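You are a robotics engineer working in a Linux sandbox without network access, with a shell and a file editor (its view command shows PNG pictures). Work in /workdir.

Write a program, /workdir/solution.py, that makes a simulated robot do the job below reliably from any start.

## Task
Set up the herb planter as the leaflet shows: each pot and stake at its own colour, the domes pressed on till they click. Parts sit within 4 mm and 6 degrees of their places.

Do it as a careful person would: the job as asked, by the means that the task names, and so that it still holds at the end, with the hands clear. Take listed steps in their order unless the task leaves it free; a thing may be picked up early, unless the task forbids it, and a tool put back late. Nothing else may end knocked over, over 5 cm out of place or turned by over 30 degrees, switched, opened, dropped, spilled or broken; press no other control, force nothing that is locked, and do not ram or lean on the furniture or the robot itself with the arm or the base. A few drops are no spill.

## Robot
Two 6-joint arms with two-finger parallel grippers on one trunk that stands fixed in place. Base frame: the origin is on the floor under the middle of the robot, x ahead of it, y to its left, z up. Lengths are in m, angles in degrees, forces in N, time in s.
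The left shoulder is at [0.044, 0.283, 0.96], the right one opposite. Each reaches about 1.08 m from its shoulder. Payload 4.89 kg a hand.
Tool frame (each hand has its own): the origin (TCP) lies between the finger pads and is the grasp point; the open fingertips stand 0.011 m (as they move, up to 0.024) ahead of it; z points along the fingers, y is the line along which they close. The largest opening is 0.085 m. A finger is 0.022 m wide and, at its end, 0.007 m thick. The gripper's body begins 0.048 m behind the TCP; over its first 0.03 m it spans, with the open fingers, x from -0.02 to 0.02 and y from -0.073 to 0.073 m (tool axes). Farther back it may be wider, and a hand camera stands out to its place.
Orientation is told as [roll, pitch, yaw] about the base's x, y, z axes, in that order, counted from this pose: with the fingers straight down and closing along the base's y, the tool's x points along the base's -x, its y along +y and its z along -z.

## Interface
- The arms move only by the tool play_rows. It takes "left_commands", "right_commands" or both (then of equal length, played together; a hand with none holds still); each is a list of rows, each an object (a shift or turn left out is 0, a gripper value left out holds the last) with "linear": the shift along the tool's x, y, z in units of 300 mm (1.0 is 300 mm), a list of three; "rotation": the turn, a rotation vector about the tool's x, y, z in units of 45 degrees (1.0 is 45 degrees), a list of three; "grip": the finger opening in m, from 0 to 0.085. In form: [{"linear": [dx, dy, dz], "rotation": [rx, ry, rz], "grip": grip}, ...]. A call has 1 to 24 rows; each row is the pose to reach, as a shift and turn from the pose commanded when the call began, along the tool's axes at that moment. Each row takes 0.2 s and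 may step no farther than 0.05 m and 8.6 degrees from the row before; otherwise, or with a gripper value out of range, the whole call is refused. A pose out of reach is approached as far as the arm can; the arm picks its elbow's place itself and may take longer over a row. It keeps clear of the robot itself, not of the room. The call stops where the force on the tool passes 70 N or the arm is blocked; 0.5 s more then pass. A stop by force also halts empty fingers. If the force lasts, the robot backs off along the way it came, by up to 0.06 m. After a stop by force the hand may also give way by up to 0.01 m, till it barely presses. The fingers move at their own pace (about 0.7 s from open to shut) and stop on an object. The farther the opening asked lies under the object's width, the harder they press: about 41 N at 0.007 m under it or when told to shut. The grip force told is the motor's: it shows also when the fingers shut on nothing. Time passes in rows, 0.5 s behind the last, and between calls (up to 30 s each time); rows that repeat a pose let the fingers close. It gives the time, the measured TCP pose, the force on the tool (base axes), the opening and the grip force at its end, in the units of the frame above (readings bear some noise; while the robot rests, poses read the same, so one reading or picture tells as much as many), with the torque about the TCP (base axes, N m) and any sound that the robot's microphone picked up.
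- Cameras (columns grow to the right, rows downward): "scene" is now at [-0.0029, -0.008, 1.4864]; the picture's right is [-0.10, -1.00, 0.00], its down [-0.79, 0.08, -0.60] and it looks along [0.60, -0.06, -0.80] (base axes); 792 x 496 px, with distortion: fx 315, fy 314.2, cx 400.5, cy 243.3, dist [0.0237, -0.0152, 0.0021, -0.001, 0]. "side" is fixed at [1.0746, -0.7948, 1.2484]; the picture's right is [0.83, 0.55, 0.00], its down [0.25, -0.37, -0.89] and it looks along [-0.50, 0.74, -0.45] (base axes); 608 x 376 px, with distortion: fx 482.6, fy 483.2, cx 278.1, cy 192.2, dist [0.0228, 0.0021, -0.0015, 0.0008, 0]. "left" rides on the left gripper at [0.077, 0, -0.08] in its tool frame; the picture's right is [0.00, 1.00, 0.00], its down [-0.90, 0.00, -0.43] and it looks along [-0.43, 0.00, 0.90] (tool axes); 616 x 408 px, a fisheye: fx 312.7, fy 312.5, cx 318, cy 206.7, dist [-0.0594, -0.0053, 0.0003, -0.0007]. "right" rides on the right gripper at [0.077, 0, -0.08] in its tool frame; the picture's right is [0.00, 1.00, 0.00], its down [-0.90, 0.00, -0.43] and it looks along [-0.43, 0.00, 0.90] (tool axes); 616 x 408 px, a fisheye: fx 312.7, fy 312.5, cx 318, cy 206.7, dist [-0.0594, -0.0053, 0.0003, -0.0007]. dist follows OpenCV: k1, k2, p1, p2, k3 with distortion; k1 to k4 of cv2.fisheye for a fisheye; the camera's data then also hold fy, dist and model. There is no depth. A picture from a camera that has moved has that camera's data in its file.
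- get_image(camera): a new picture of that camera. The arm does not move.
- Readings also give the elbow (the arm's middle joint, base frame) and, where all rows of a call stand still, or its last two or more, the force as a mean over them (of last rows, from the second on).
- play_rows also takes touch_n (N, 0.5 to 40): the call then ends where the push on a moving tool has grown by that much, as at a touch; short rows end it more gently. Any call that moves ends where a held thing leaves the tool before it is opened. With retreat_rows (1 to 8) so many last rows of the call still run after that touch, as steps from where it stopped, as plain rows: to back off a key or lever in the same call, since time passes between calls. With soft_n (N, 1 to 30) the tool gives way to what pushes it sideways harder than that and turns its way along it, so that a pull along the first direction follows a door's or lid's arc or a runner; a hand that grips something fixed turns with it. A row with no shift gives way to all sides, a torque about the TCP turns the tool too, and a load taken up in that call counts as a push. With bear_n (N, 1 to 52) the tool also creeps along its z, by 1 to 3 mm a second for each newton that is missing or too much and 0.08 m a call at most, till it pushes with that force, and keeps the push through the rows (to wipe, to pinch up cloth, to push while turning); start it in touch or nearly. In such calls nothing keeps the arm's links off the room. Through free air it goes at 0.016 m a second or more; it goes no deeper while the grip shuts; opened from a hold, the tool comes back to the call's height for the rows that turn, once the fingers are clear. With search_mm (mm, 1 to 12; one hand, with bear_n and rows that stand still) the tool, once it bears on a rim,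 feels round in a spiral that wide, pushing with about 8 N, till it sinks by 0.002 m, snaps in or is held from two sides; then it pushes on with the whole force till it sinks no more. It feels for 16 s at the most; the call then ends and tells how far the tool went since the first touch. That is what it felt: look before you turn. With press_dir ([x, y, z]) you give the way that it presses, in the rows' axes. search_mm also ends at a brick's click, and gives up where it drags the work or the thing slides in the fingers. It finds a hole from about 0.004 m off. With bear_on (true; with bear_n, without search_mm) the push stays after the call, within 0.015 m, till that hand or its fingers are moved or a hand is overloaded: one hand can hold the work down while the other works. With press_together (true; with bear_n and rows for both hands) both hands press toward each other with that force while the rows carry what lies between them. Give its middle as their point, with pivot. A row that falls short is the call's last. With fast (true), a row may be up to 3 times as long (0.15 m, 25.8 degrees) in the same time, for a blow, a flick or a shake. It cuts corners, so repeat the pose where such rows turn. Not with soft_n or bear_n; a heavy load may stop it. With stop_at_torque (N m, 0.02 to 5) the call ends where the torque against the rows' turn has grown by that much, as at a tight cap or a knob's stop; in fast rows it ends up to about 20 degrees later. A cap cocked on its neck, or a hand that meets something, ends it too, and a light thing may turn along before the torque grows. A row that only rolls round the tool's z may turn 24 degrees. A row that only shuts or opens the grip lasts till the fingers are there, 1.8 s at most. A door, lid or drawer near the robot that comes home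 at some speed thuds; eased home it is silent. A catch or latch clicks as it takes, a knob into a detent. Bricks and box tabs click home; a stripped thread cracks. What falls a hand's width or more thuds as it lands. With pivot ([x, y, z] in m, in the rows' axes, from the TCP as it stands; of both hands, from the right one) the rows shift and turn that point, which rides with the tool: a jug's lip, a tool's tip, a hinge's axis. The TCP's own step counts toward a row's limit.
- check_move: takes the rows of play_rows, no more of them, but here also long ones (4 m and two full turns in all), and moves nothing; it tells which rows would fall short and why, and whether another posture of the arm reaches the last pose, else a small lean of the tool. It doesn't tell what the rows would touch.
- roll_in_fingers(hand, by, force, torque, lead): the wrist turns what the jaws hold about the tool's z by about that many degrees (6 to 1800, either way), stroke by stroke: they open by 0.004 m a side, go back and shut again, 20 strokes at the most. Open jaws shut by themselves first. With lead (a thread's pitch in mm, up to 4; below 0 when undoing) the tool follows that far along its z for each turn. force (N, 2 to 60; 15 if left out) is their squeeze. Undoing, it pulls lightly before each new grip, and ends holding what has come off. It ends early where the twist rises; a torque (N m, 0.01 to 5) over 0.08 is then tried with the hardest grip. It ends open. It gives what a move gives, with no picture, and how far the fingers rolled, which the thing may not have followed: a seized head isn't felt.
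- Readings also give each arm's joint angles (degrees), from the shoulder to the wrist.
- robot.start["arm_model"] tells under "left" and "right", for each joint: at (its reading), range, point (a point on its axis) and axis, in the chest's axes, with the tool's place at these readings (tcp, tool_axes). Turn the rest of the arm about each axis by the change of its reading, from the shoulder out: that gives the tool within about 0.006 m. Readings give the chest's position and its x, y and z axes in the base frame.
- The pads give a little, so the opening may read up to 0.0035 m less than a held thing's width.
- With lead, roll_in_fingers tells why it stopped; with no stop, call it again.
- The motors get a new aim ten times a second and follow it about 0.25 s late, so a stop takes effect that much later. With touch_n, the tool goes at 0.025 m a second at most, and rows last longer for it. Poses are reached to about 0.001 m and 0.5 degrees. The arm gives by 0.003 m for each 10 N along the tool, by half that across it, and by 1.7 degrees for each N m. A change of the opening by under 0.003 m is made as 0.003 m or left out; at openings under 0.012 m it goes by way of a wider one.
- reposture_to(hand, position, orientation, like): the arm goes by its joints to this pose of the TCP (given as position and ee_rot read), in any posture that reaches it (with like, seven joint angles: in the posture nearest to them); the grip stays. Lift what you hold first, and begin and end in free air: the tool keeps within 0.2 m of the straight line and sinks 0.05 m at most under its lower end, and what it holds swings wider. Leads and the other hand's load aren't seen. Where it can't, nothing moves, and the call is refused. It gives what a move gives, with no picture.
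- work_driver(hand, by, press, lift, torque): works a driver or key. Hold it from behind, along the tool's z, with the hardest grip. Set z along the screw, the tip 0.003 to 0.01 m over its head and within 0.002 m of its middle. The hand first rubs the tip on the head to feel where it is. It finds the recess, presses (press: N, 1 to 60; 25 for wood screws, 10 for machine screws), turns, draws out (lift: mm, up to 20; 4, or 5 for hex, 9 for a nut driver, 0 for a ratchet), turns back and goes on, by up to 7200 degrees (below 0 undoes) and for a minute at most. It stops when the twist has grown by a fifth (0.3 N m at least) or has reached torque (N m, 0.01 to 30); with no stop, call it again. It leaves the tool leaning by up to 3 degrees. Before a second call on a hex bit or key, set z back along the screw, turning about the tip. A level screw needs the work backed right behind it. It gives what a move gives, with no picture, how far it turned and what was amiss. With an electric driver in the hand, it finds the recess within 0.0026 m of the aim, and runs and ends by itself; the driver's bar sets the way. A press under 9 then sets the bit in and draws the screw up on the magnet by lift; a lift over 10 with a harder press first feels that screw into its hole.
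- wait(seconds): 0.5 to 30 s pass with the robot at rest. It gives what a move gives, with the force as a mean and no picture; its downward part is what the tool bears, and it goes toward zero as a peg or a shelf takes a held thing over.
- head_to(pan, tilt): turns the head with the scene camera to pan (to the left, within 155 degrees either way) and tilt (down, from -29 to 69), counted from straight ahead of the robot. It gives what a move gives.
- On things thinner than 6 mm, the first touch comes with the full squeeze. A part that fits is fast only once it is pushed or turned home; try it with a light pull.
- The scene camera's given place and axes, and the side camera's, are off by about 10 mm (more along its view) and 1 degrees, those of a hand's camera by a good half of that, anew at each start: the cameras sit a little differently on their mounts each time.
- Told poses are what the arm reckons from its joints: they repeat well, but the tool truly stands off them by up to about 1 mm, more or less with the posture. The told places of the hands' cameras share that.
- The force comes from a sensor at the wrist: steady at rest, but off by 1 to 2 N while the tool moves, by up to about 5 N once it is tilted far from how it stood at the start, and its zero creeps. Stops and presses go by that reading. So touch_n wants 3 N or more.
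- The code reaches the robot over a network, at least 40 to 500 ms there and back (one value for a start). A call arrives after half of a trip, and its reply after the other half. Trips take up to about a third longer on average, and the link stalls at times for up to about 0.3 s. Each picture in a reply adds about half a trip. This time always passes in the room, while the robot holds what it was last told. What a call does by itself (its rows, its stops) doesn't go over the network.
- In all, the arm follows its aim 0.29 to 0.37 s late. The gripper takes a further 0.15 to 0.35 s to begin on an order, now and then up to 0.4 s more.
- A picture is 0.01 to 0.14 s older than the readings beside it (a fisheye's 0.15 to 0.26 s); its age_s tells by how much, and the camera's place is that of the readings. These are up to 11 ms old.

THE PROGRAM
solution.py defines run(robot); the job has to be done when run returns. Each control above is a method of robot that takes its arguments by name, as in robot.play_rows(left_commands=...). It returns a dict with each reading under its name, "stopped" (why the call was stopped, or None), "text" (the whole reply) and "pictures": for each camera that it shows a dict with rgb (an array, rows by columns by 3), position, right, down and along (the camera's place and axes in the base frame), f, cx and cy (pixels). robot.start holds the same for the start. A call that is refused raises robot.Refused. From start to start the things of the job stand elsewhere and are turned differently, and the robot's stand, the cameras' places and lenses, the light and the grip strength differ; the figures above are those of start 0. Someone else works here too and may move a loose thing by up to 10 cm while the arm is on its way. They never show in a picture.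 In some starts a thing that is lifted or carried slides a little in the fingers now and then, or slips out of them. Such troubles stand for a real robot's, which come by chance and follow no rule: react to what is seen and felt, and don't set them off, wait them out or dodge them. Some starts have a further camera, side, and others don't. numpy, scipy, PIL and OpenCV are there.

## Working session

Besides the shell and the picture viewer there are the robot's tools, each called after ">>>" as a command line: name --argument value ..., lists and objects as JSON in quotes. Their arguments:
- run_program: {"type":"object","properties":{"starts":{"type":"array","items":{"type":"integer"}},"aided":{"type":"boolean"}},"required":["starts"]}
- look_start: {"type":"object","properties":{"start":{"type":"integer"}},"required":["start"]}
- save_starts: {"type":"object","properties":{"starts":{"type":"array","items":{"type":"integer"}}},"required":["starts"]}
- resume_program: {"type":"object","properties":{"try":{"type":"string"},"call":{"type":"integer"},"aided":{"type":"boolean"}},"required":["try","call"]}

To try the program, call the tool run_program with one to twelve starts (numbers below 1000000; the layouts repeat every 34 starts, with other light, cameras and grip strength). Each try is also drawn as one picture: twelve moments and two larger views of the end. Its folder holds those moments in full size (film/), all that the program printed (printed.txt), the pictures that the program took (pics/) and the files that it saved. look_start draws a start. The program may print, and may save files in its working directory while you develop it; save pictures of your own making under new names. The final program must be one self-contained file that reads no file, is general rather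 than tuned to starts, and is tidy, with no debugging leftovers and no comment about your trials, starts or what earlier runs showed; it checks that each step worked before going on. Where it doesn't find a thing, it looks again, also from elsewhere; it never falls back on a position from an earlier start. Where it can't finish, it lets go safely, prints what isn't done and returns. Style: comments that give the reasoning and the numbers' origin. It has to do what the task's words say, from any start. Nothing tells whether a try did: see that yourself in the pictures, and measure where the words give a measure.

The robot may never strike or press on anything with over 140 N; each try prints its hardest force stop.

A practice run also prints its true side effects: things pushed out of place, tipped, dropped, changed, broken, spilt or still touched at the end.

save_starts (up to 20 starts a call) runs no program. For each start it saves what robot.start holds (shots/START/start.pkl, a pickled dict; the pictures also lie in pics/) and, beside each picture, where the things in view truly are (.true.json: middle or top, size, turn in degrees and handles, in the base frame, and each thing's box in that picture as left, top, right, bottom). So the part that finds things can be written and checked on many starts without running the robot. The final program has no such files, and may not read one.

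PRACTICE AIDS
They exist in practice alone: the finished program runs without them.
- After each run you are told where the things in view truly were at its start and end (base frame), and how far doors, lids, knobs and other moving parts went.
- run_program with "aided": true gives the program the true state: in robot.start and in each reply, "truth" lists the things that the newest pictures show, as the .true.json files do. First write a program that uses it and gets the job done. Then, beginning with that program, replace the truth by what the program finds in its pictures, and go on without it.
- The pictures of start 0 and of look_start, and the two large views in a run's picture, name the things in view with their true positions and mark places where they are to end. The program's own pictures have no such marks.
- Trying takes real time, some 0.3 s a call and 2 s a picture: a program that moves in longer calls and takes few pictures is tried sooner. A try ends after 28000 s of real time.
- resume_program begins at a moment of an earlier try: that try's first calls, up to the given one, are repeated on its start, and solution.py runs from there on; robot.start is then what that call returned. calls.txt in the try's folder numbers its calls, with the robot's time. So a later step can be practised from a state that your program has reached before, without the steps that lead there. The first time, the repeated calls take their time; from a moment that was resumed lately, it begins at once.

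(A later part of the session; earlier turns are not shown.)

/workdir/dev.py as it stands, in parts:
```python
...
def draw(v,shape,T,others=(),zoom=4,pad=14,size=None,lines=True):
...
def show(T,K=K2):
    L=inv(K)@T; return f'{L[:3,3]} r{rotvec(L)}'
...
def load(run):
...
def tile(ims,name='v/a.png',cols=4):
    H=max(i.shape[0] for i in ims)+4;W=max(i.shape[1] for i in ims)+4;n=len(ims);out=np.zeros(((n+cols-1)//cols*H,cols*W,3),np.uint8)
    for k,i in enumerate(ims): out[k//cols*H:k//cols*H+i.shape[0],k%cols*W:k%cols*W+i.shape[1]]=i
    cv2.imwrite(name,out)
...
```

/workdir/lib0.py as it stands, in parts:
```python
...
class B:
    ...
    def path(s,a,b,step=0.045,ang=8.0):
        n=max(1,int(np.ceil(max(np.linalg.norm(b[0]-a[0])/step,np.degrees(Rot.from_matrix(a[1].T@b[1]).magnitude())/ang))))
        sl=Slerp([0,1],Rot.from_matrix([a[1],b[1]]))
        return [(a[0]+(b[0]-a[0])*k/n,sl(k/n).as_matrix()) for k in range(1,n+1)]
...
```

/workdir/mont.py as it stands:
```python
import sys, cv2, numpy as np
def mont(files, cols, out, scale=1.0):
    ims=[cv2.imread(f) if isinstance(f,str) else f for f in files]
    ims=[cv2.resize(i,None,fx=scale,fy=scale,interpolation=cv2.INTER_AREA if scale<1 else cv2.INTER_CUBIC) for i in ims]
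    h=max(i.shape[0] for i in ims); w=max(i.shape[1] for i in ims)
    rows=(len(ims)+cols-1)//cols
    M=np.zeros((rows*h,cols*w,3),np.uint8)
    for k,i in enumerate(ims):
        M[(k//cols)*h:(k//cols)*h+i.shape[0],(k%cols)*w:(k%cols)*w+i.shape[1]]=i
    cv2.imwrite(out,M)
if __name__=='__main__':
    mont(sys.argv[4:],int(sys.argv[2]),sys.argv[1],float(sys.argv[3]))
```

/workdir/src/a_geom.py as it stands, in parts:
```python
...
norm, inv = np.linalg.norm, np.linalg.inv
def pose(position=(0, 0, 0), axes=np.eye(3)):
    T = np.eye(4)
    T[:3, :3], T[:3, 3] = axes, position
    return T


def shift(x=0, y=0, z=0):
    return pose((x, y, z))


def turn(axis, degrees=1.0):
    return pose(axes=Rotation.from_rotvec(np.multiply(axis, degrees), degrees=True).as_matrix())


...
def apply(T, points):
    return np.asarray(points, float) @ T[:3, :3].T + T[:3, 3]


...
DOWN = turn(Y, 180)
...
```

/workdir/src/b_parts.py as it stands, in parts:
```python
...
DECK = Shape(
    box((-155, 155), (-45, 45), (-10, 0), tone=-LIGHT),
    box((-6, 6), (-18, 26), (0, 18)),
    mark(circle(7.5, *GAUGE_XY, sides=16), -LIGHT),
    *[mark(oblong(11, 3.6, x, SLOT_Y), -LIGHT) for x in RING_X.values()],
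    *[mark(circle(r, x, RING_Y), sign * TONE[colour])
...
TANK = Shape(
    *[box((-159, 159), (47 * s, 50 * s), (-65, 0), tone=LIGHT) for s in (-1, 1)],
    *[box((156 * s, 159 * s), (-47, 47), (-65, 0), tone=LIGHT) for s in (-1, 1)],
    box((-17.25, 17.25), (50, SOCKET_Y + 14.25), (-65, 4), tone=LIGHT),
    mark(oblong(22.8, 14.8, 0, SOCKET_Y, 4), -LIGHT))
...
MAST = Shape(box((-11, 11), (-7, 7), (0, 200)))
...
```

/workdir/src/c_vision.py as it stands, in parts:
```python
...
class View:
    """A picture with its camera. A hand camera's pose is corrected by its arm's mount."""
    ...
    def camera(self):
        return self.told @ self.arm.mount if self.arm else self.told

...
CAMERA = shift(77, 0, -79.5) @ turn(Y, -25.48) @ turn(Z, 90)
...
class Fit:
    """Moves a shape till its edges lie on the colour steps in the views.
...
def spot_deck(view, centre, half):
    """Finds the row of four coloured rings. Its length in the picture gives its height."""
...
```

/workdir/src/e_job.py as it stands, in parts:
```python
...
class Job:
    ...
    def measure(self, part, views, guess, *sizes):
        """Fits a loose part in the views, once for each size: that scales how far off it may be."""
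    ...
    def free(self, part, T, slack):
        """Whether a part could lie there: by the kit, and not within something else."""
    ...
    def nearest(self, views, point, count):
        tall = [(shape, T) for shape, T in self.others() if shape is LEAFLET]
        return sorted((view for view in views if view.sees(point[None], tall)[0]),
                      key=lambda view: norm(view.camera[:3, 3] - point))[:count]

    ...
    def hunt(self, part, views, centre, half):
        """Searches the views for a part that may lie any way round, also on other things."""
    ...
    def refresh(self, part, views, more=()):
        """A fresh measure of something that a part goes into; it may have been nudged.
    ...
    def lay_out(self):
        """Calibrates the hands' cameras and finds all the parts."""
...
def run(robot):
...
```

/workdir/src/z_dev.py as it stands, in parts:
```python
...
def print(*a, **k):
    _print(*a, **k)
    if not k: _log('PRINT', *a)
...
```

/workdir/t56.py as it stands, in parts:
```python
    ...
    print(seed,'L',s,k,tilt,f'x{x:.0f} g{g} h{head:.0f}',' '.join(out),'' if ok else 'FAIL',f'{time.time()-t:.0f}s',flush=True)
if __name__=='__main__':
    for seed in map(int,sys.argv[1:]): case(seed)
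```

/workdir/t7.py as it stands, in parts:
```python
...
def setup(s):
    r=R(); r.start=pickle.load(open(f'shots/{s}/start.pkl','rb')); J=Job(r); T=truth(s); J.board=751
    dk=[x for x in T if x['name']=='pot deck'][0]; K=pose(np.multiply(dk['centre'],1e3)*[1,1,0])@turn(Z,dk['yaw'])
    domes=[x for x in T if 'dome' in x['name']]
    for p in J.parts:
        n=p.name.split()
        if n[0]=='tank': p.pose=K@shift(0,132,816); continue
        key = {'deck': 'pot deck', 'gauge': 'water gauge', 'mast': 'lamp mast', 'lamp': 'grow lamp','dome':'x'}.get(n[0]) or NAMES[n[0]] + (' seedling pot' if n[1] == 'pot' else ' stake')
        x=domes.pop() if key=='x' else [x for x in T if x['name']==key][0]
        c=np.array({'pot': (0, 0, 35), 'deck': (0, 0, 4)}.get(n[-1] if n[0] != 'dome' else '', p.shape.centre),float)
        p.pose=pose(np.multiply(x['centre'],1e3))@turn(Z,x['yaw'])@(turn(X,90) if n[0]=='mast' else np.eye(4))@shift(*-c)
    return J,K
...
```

View /workdir/v/a.png

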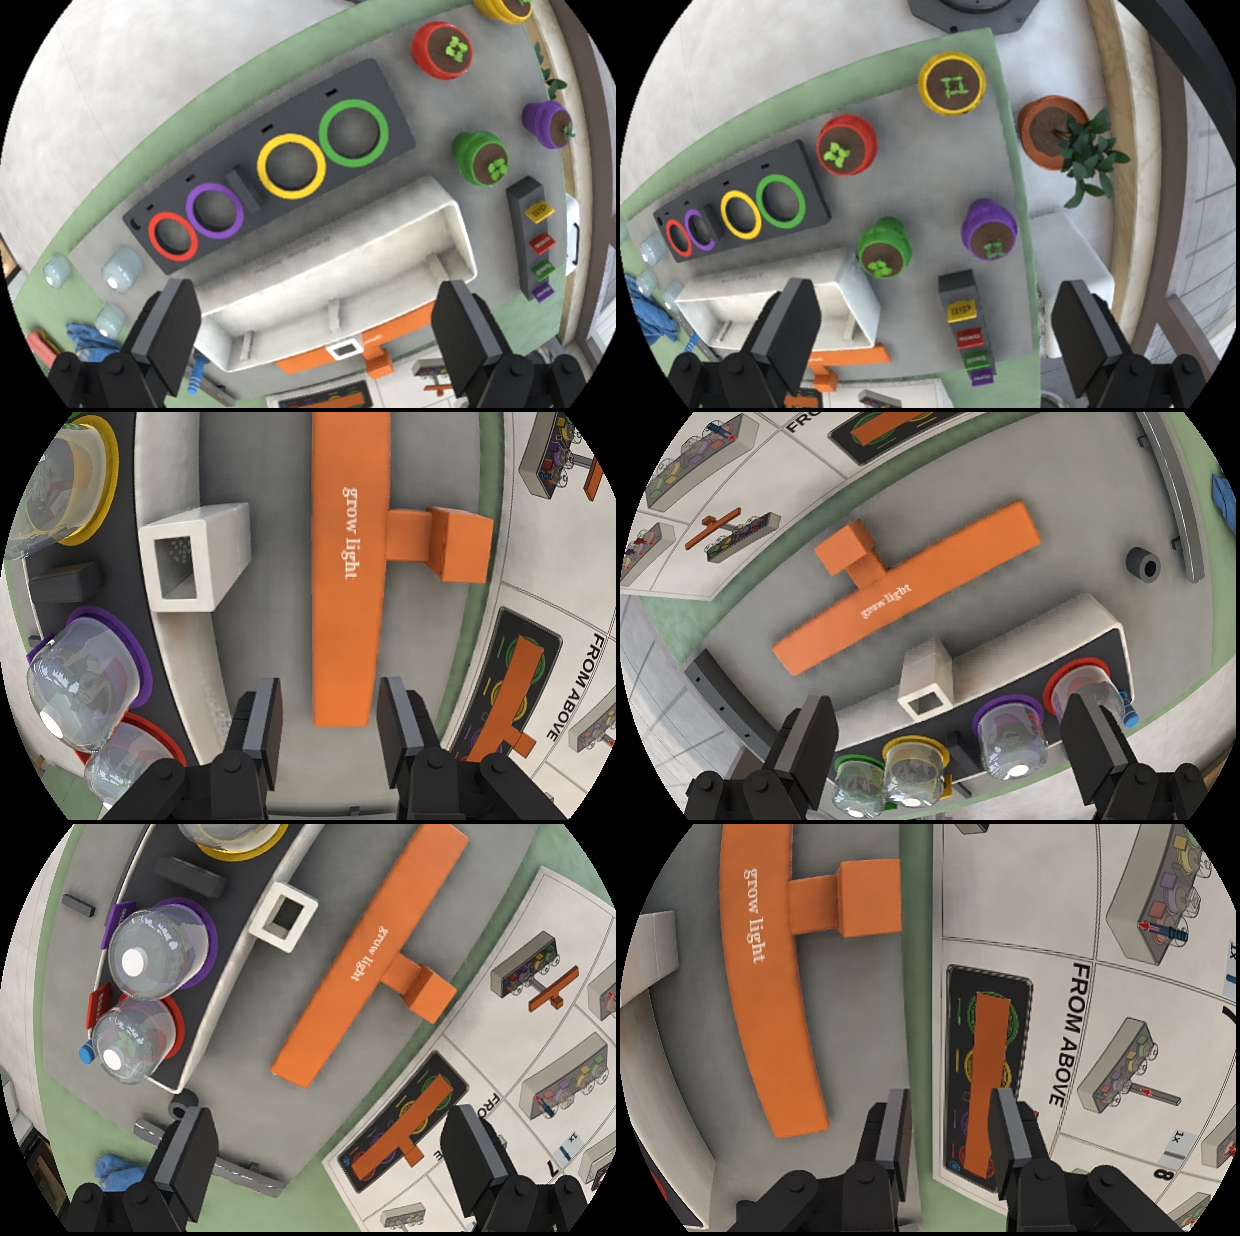

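```bash
cd /workdir; cat > t61.py <<'EOF'
# replays lay_out on the pictures of a run of the clean program
from dev import *
import sys
def pics(run):
    out=[]
    for f in sorted(glob.glob(f'runs/{run}/pics/*.png')):
        n,cam=os.path.basename(f)[:-4].split('_')
        if int(n): out.append((int(n),cam,f))
    return out
def pic(f):
    p=json.load(open(f[:-4]+'.json')); p['rgb']=cv2.imread(f)[...,::-1]; return p
def replay(run,note=lambda *a:None):
    s=int(run.split('start')[1])%34
    class R: start=pickle.load(open(f'shots/{s}/start.pkl','rb'))
    j=Job(R); A={a.side:a for a in j.arms}; P=pics(run); Job.hunt.__globals__['note']=note
    j.deck.pose=spot_deck(View(pic([f for n,c,f in P if c=='scene'][0])),(550,0,760),750); j.board=j.deck.pose[2,3]-18
    j.find_deck=lambda:None; P=[p for p in P if p[1]!='scene']; j.P=P; j.A=A; it=iter(P)
    def look_at(*a,**k):
        n,c,f=next(it); v=View(pic(f),A[c],85); v.index=n; return [v]
    j.look_at=look_at; j.lay_out(); j.V=lambda n,op=85:[View(pic(f),A[c],op) for k,c,f in P if k==n][0]
    return j
if __name__=='__main__':
    L=[]
    def note(w,p,f=None,*a):
        if p.name==sys.argv[2]: L.append((w,f,a))
    j=replay(sys.argv[1],note); part=[p for p in j.parts if p.name==sys.argv[2]][0]
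    for w,f,a in L: print(w,apply(inv(j.kit)@f.pose,part.shape.centre).round(),f.pose[:3,2].round(2),f'q{f.quality:.2f} p{f.pinned:.2f} L{f.length:.0f}',np.round(a,2),[v.index for v in f.views],j.free(part,f.pose,2.5))
    print('true',apply(inv(j.kit),(983,-135,766)))
    pickle.dump(dict(kit=j.kit,board=j.board,mounts={k:a.mount for k,a in j.A.items()},poses={p.name:p.pose for p in j.parts},views=[v.index for v in j.before]),open('/tmp/j134.pkl','wb'))
EOF
OMP_NUM_THREADS=1 python t61.py 033_start134 mast
```

```text
candidate [ -40. -167.  -45.] [ 0.71 -0.7  -0.  ] q0.17 p0.02 L66 [0.18] [94, 97] False
candidate [ 49. 119. -43.] [ 0.71 -0.7  -0.  ] q0.42 p0.04 L161 [0.15] [107, 104, 111] True
candidate [ 15. 160. -50.] [ 0.17 -0.98 -0.  ] q0.14 p0.10 L174 [0.14] [107, 104, 101] False
candidate [   4. -125.  -52.] [0.68 0.73 0.  ] q0.14 p0.06 L99 [0.13] [90, 94, 97] False
candidate [-19. 151. -49.] [ 0.99 -0.17 -0.  ] q0.13 p0.11 L166 [0.13] [104, 107, 101] False
candidate [ -39. -115.  -50.] [ 0.16 -0.99 -0.  ] q0.20 p0.12 L110 [0.12] [94, 90, 97] False
candidate [  34. -128.  -52.] [ 0.97 -0.26 -0.  ] q0.16 p0.10 L90 [0.12] [90, 94, 97] False
candidate [462. -47. -55.] [ 0.25 -0.97  0.  ] q0.24 p0.08 L167 [0.12] [111, 87, 107] True
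candidate [-160.  -90.  -48.] [ 0.53  0.85 -0.  ] q0.15 p0.09 L103 [0.11] [94, 97] False
candidate [-82. 122. -47.] [ 0.66 -0.75  0.  ] q0.16 p0.08 L176 [0.11] [104, 107, 101] True
candidate [158.  49. -51.] [ 0.64 -0.77  0.  ] q0.15 p0.03 L100 [0.11] [107, 111, 90] False
candidate [-338.   27.  -56.] [ 0.7  -0.72  0.  ] q0.20 p0.14 L160 [0.11] [101, 97, 104] False
candidate [  46. -166.  -45.] [ 0.71 -0.7  -0.  ] q0.34 p0.16 L110 [0.11] [90, 94, 97] False
candidate [ 120. -161.  -52.] [ 0.21 -0.98  0.  ] q0.17 p0.09 L99 [0.11] [90, 94, 104] False
candidate [207.  52. -51.] [ 0.68 -0.74 -0.  ] q0.12 p0.09 L126 [0.1] [111, 107, 87] False
candidate [-257.  113.  -49.] [ 0.79  0.61 -0.  ] q0.19 p0.11 L93 [0.1] [101, 104, 97] False
candidate [510. -43. -48.] [ 0.59 -0.81 -0.  ] q0.19 p0.10 L134 [0.1] [111, 87, 107] True
candidate [148. -55. -47.] [ 0.88  0.47 -0.  ] q0.14 p0.06 L98 [0.1] [107, 90, 87] False
candidate [160. -23. -51.] [ 1.    0.09 -0.  ] q0.10 p0.06 L102 [0.09] [107, 90, 87] False
candidate [-102. -124.  -53.] [ 0. -1. -0.] q0.17 p0.10 L96 [0.09] [94, 97] False
found [ 49. 119. -43.] [ 0.71 -0.7  -0.  ] q0.42 p0.04 L161 [] [107, 104, 111] True
true [295.96  99.13 -49.64]
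```

```bash
cd /workdir; cat > t62.py <<'EOF'
from t61 import *
S=pickle.load(open('/tmp/j134.pkl','rb'))
class R: start=pickle.load(open(f'shots/32/start.pkl','rb'))
j=Job(R); A={a.side:a for a in j.arms}; F={n:(c,f) for n,c,f in pics('033_start134')}; P={p.name:p for p in j.parts}
for k,m in S['mounts'].items(): A[k].mount=m
def V(n,op=85): v=View(pic(F[n][1]),A[F[n][0]],op); v.index=n; return v
j.kit=S['kit']; j.board=S['board']; j.before=[V(n) for n in S['views']]
for n,T in S['poses'].items(): P[n].pose=T
j.holders=[p.pose for p in j.parts if p.holder]; mast=P['mast']; mast.pose=None
TRUE=shift(983,-135,766)@turn(Z,-45)@turn(X,90)@shift(z=-100)
def note(w,p,f=None,*a):
    if w=='found' or w=='candidate' and f.share>.3 and f.pinned>.1 and j.free(p,f.pose,3): print('  ',w,apply(inv(j.kit)@f.pose,p.shape.centre).round(),(inv(j.kit)@f.pose)[:3,2].round(2),(inv(j.kit)@f.pose)[2,:2].round(2),f'sh{f.share:.2f} p{f.pinned:.2f} L{f.length:.0f}',[v.index for v in f.views],(f.support*100).astype(int))
Job.hunt.__globals__['note']=note
if __name__=='__main__':
    f=j.measure(mast,j.nearest(j.before,np.array((983,-135,766.)),3),TRUE,1,.4); note('found',mast,f)
    tile([draw(v,MAST,f.pose,size=400,lines=l) for l in (0,1) for v in f.views],cols=3)
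    print('survey'); t=time.time(); j.hunt(mast,j.before,j.tank.centre,540); print(time.time()-t); mast.pose=None
    for p in j.parts[1:-2]: p.pose=p.goal; p.placed=True
    N=[n for n in F if n>393]
    for idx in (N[0:4],N[4:8],N[8:12],N[13:17]):
        views=[V(n) for n in idx]; c=np.mean([v.camera[:3,3]+v.camera[:3,2]*(j.board-v.camera[2,3])/v.camera[2,2] for v in views],0)
        print(idx); j.hunt(mast,views,c,220); mast.pose=None
EOF
OMP_NUM_THREADS=1 python t62.py
```

```text
   found [295. 100. -50.] [ 0. -1.  0.] [0. 1.] sh0.55 p0.37 L157 [111, 107, 87] [52 76 35]
survey
   candidate [295.  99. -51.] [-0.  1. -0.] [ 0.9  -0.45] sh0.52 p0.22 L199 [111, 107, 87, 90] [50 69 25 60]
   candidate [128. 225. -56.] [ 1.    0.01 -0.02] [-0.09  1.  ] sh0.48 p0.14 L173 [107, 111, 87, 101] [53 55 52 21]
   candidate [158. 220. -58.] [-1.   -0.02  0.02] [-0.41  0.91] sh0.49 p0.14 L181 [107, 111, 87, 101] [52 47 53 41]
   candidate [159. 220. -58.] [ 1.    0.02 -0.02] [0.41 0.91] sh0.49 p0.14 L181 [107, 111, 87, 101] [52 47 53 41]
   candidate [295. 100. -51.] [-0.  1. -0.] [-0.02  1.  ] sh0.55 p0.36 L197 [111, 107, 87, 90] [50 72 37 63]
   found [295. 100. -51.] [-0.  1. -0.] [-0.02  1.  ] sh0.55 p0.36 L197 [111, 107, 87, 90] [50 72 37 63]
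34.150704860687256
[397, 400, 403, 407]
   candidate [120. 213. -29.] [-1.   -0.01  0.04] [ 1.   -0.01] sh0.41 p0.14 L265 [397, 400, 407, 403] [18 54 65 15]
   candidate [-13.  40.  14.] [ 1.    0.   -0.01] [0.98 0.2 ] sh0.39 p0.23 L220 [403, 407, 400, 397] [54 56 29 21]
   candidate [ 52. 219. -38.] [-1.    0.03 -0.02] [0.95 0.3 ] sh0.33 p0.17 L284 [397, 400, 403, 407] [46 28 33 24]
   candidate [ 34. 222. -66.] [ 1.  0. -0.] [-0.59  0.81] sh0.62 p0.15 L267 [400, 397, 403, 407] [70 63 58 58]
   candidate [110. 219. -58.] [ 1.    0.   -0.01] [0.04 1.  ] sh0.56 p0.13 L261 [397, 400, 407, 403] [62 62 51 52]
   candidate [110. 219. -58.] [-1.   -0.    0.01] [-0.04  1.  ] sh0.56 p0.13 L261 [397, 400, 407, 403] [61 62 51 52]
   candidate [ 75. 219. -58.] [-1.   -0.    0.02] [-0.04  1.  ] sh0.54 p0.16 L274 [397, 400, 407, 403] [56 61 50 48]
   candidate [143. 219. -58.] [-1.  0. -0.] [-0.05  1.  ] sh0.54 p0.11 L248 [397, 400, 407, 403] [66 61 47 49]
   candidate [ 31. 221. -63.] [ 1.  0. -0.] [-0.38  0.92] sh0.63 p0.16 L274 [400, 397, 403, 407] [70 62 63 60]
   candidate [122. 219. -58.] [ 1.  0. -0.] [0.04 1.  ] sh0.57 p0.15 L259 [397, 400, 407, 403] [65 62 50 52]
   candidate [156. 219. -58.] [-1. -0.  0.] [-0.07  1.  ] sh0.50 p0.12 L201 [400, 407, 403] [57 46 48]
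   candidate [ 15. 221. -63.] [ 1.  0. -0.] [-0.39  0.92] sh0.63 p0.18 L267 [400, 397, 403, 407] [70 62 61 60]
   candidate [ 52. 221. -63.] [ 1.  0. -0.] [-0.39  0.92] sh0.63 p0.14 L273 [397, 400, 403, 407] [62 67 62 62]
   candidate [ 29. 221. -63.] [-1. -0.  0.] [0.39 0.92] sh0.63 p0.15 L271 [400, 397, 403, 407] [68 62 62 62]
   candidate [ 59. 219. -58.] [-1.   -0.    0.01] [-0.05  1.  ] sh0.53 p0.17 L276 [397, 400, 403, 407] [55 63 48 44]
   candidate [-20. 219. -58.] [ 1.   -0.    0.01] [0.04 1.  ] sh0.49 p0.12 L251 [400, 397, 403, 407] [59 54 42 42]
   candidate [169. 220. -60.] [-1.   -0.    0.01] [0.15 0.99] sh0.52 p0.13 L195 [407, 400, 403] [53 59 45]
   found [ 75. 219. -58.] [-1.   -0.    0.02] [-0.04  1.  ] sh0.54 p0.16 L274 [397, 400, 407, 403] [56 61 50 48]
[410, 413, 418, 421]
   candidate [112. 222. -65.] [-1. -0.  0.] [0.49 0.87] sh0.58 p0.16 L298 [413, 410, 421, 418] [54 54 63 61]
   candidate [171. 221. -62.] [ 1.   -0.   -0.01] [-0.24  0.97] sh0.54 p0.10 L273 [410, 413, 421, 418] [54 59 51 55]
   candidate [ 20. 222. -34.] [-1.    0.    0.03] [ 0.87 -0.49] sh0.49 p0.11 L311 [418, 421, 413, 410] [50 30 53 62]
   candidate [ 67. 222. -35.] [ 1.   -0.   -0.04] [-0.07  1.  ] sh0.48 p0.20 L315 [418, 413, 410, 421] [56 58 59 21]
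   candidate [ 46. 221.  -1.] [-0.96  0.02  0.27] [ 0.96 -0.01] sh0.45 p0.16 L303 [418, 413, 410, 421] [21 75 75 16]
   candidate [105. 221. -62.] [ 1.    0.   -0.02] [-0.25  0.97] sh0.55 p0.10 L297 [413, 410, 421, 418] [56 54 54 56]
   candidate [109. 221. -62.] [-1.   -0.    0.02] [0.25 0.97] sh0.56 p0.13 L298 [413, 410, 421, 418] [57 55 54 57]
   candidate [-12. 220. -60.] [-1.  0. -0.] [0.08 1.  ] sh0.48 p0.11 L280 [418, 421, 413, 410] [43 41 51 54]
   candidate [ 67. 221. -61.] [-1.    0.    0.02] [0.25 0.97] sh0.52 p0.10 L296 [418, 421, 413, 410] [49 48 57 56]
   found [ 67. 222. -35.] [ 1.   -0.   -0.04] [-0.07  1.  ] sh0.48 p0.20 L315 [418, 413, 410, 421] [56 58 59 21]
[426, 429, 433, 436]
   candidate [275. 103. -50.] [ 0.23  0.96 -0.15] [0.07 0.99] sh0.31 p0.11 L239 [436, 426, 429, 433] [33 24 23 40]
   candidate [ 43. 222. -51.] [-1.    0.    0.03] [0.83 0.56] sh0.46 p0.12 L291 [433, 436, 426, 429] [41 38 54 51]
   candidate [142. 228. -47.] [-1.    0.01  0.01] [-0.88  0.47] sh0.42 p0.15 L305 [426, 429, 436, 433] [35 35 36 64]
   candidate [123. 219. -21.] [-0.95  0.02  0.31] [-0.95  0.  ] sh0.49 p0.14 L295 [426, 429, 433, 436] [78 77 21 20]
   candidate [ 80. 220. -21.] [-1.    0.02  0.  ] [-1.   -0.01] sh0.42 p0.11 L312 [433, 436, 426, 429] [29 30 55 53]
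   candidate [ 40. 220. -22.] [ 1.   -0.02 -0.01] [1.   0.09] sh0.42 p0.13 L312 [433, 436, 426, 429] [32 22 58 57]
   candidate [ 37. 221. -21.] [-0.98 -0.01 -0.19] [0.96 0.2 ] sh0.36 p0.13 L305 [433, 436, 426, 429] [19 25 52 49]
   candidate [113. 221. -62.] [ 1.   -0.   -0.01] [-0.26  0.97] sh0.54 p0.11 L302 [433, 436, 426, 429] [52 54 55 53]
   candidate [ 20. 220. -60.] [-1. -0.  0.] [0.08 1.  ] sh0.48 p0.12 L287 [433, 436, 426, 429] [47 47 49 47]
   candidate [ 94. 221. -62.] [ 1.   -0.   -0.01] [-0.26  0.97] sh0.52 p0.13 L298 [433, 436, 426, 429] [52 54 52 52]
[450, 454, 457, 460]
   candidate [109. 221. -48.] [-1.    0.    0.02] [-0.89 -0.46] sh0.45 p0.10 L286 [450, 460, 457, 454] [56 50 14 58]
   candidate [ 68. 221. -63.] [-1.    0.02 -0.01] [-1.   -0.07] sh0.43 p0.11 L280 [454, 457, 450, 460] [48 32 50 42]
   candidate [133. 221. -30.] [ 1.   -0.   -0.03] [-0.91  0.42] sh0.50 p0.20 L279 [450, 460, 457, 454] [57 31 59 53]
   candidate [ 23. 222. -64.] [ 1. -0.  0.] [-0.42  0.91] sh0.58 p0.16 L279 [454, 457, 450, 460] [65 58 57 55]
   candidate [108. 221. -62.] [-1.    0.    0.01] [0.24 0.97] sh0.56 p0.17 L279 [450, 460, 457, 454] [56 56 52 60]
   candidate [123. 220. -60.] [-1. -0. -0.] [0.08 1.  ] sh0.51 p0.14 L281 [460, 450, 457, 454] [43 57 53 51]
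   candidate [ 87. 221. -61.] [ 1.   -0.   -0.01] [-0.25  0.97] sh0.55 p0.10 L279 [450, 460, 457, 454] [56 52 51 60]
   candidate [ 52. 221. -61.] [ 1.   -0.   -0.01] [-0.24  0.97] sh0.53 p0.13 L289 [454, 457, 450, 460] [59 47 56 48]
   candidate [  2. 221. -61.] [1. 0. 0.] [-0.23  0.97] sh0.51 p0.15 L272 [454, 457, 450, 460] [64 43 56 43]
   candidate [ 73. 221. -61.] [ 1.   -0.   -0.01] [-0.25  0.97] sh0.54 p0.12 L283 [454, 457, 450, 460] [62 47 55 53]
   candidate [  2. 221. -61.] [-1. -0. -0.] [0.23 0.97] sh0.51 p0.15 L272 [454, 457, 450, 460] [63 43 56 43]
   candidate [ 87. 221. -61.] [-1.    0.    0.01] [0.25 0.97] sh0.55 p0.10 L279 [450, 460, 457, 454] [56 52 51 60]
   candidate [ 48. 220. -60.] [-1.  0. -0.] [-0.01  1.  ] sh0.47 p0.13 L286 [454, 457, 450, 460] [45 45 54 45]
   candidate [-28. 220. -60.] [1. 0. 0.] [0.03 1.  ] sh0.43 p0.12 L256 [454, 457, 450, 460] [48 40 50 36]
   found [ 23. 222. -64.] [ 1. -0.  0.] [-0.42  0.91] sh0.58 p0.16 L279 [454, 457, 450, 460] [65 58 57 55]
```

View /workdir/v/a.png

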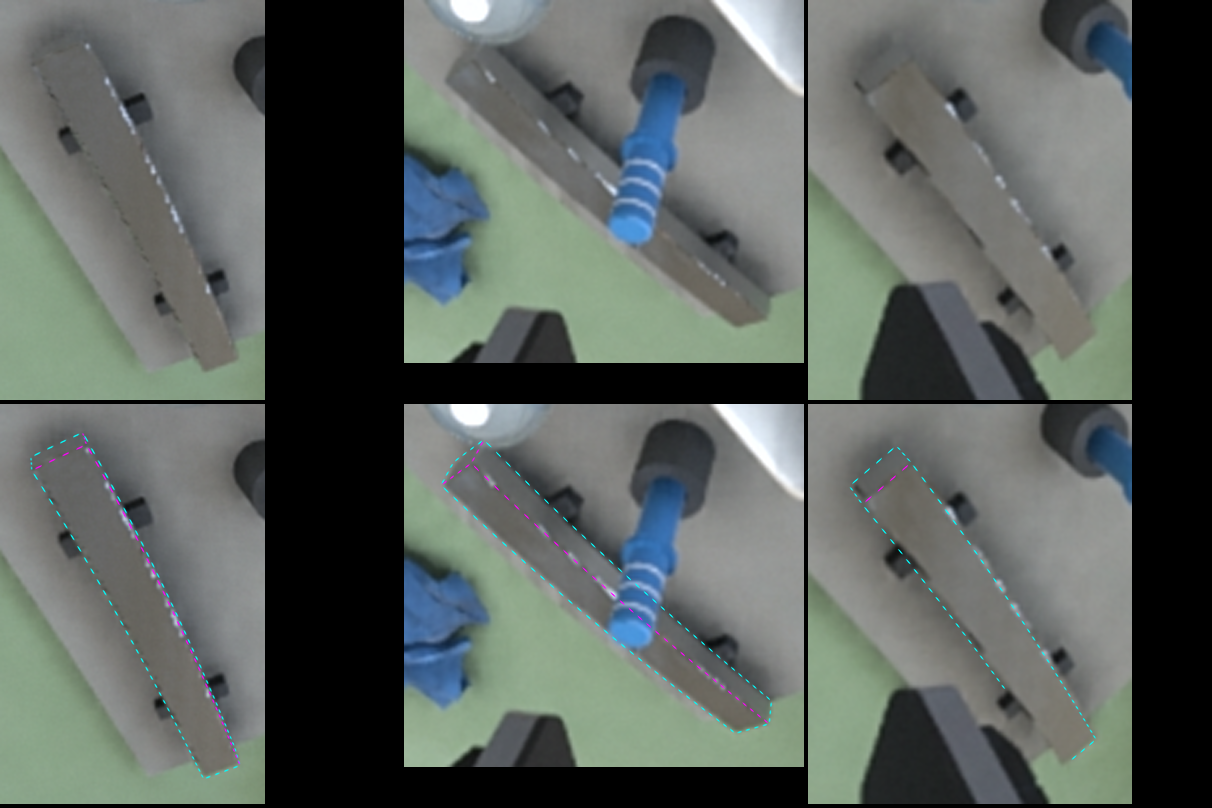

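```bash
cd /workdir; for r in 123 131; do ls runs/033_start$r/pics/*.png | xargs -n1 basename | sed -n '29,50p' | tr '\n' ' '; echo; done; python - <<'EOF'
from dev import *
a=sorted(glob.glob('runs/033_start123/pics/*.png')); b=sorted(glob.glob('runs/033_start131/pics/*.png'))
print(a[30:34],b[30:44])
tile([cv2.resize(cv2.imread(f),None,fx=.66,fy=.66,interpolation=cv2.INTER_AREA) for f in a[30:36]+b[31:43:2]],cols=3)
EOF
```

```text
105_right.png 109_right.png 117_right.png 121_right.png 134_right.png 142_right.png 145_right.png 148_right.png 152_right.png 155_right.png 163_right.png 171_right.png 174_right.png 182_right.png 188_right.png 191_right.png 199_right.png 205_right.png 208_right.png 217_right.png 222_right.png 226_right.png 
104_right.png 108_right.png 116_right.png 120_right.png 131_right.png 142_right.png 153_right.png 164_right.png 175_right.png 180_right.png 183_right.png 188_right.png 191_right.png 194_right.png 202_right.png 207_right.png 219_right.png 230_right.png 240_right.png 252_right.png 257_right.png 260_right.png 
['runs/033_start123/pics/117_right.png', 'runs/033_start123/pics/121_right.png', 'runs/033_start123/pics/134_right.png', 'runs/033_start123/pics/142_right.png'] ['runs/033_start131/pics/116_right.png', 'runs/033_start131/pics/120_right.png', 'runs/033_start131/pics/131_right.png', 'runs/033_start131/pics/142_right.png', 'runs/033_start131/pics/153_right.png', 'runs/033_start131/pics/164_right.png', 'runs/033_start131/pics/175_right.png', 'runs/033_start131/pics/180_right.png', 'runs/033_start131/pics/183_right.png', 'runs/033_start131/pics/188_right.png', 'runs/033_start131/pics/191_right.png', 'runs/033_start131/pics/194_right.png', 'runs/033_start131/pics/202_right.png', 'runs/033_start131/pics/207_right.png']
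```

View /workdir/v/a.png

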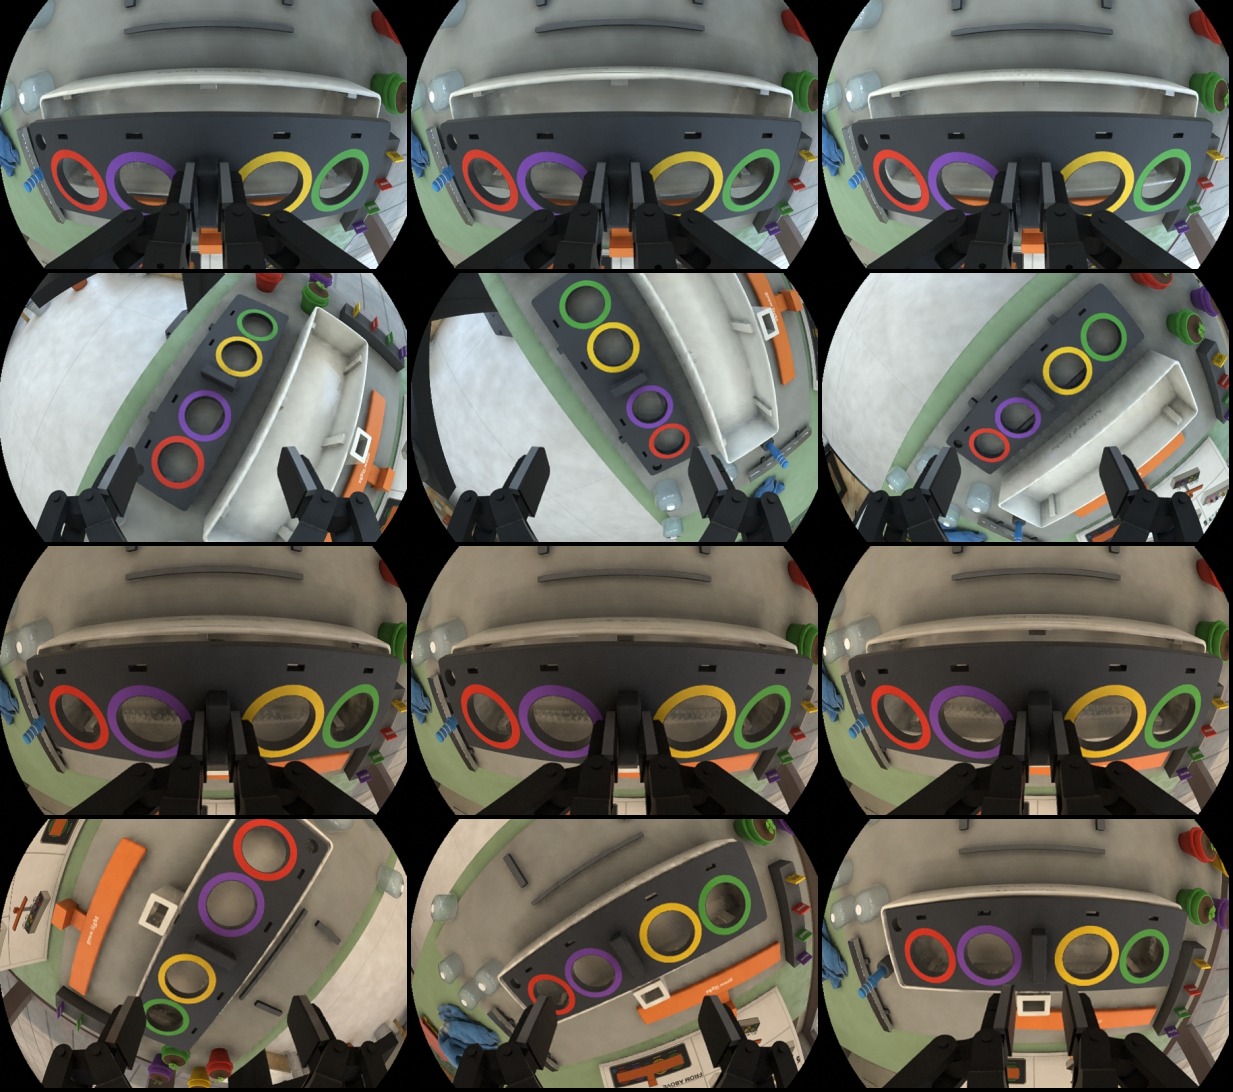

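```bash
cd /workdir; cat > t63.py <<'EOF'
from t61 import *
L=[]
def note(w,p,f=None,*a):
    if p.name=='tank' and isinstance(f,Fit): print(w,show(f.pose),f'q{f.quality:.2f} sh{f.share:.2f} p{f.pinned:.2f} L{f.length:.0f}',a)
j=replay('033_start131',note); print('tank',show(j.tank.pose),'true',show(shift(668,-32,816)@turn(Z,-45)))
for n in (116,120,131,142,153,164,175,202,207,219,230,240,252,257):
    v=j.V(n,12); tool=v.told@inv(CAMERA); print(n,show(tool@inv(DOWN)))
deck=j.deck; ims=[]
for n in (116,131,175,207,252):
    v=j.V(n,12); tool=v.told@inv(CAMERA); held=inv([g for g in deck.grasps if abs(g.tool[2,2])>.99 and (tool@inv(g.tool))[:3,0]@j.tank.pose[:3,0]>0][0].tool)
    for sp in ((0.7, 0.3, 0.7, 0.2, 0.7, 0.5), (4, 0.3, 4, 0.3, 6, 1)):
        f=Fit([v],DECK,tool@held,sp,tool,toned=False); print(n,'deck',show(f.pose),round(f.share,2))
    T=j.tank.pose; j.refresh(j.tank,[v],[(DECK,f.pose)]); ims.append(draw(v,TANK,j.tank.pose,[(DECK,f.pose)],size=1200)); j.tank.pose=T
tile(ims[:3],cols=1)
EOF
OMP_NUM_THREADS=1 python t63.py
```

```text
Traceback (most recent call last):
  File "/workdir/t63.py", line 5, in <module>
    j=replay('033_start131',note); print('tank',show(j.tank.pose),'true',show(shift(668,-32,816)@turn(Z,-45)))
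  File "/workdir/t61.py", line 16, in replay
    j.deck.pose=spot_deck(View(pic([f for n,c,f in P if c=='scene'][0])),(550,0,760),750); j.board=j.deck.pose[2,3]-18
                                   ~~~~~~~~~~~~~~~~~~~~~~~~~~~~~~~~^^^
IndexError: list index out of range
```

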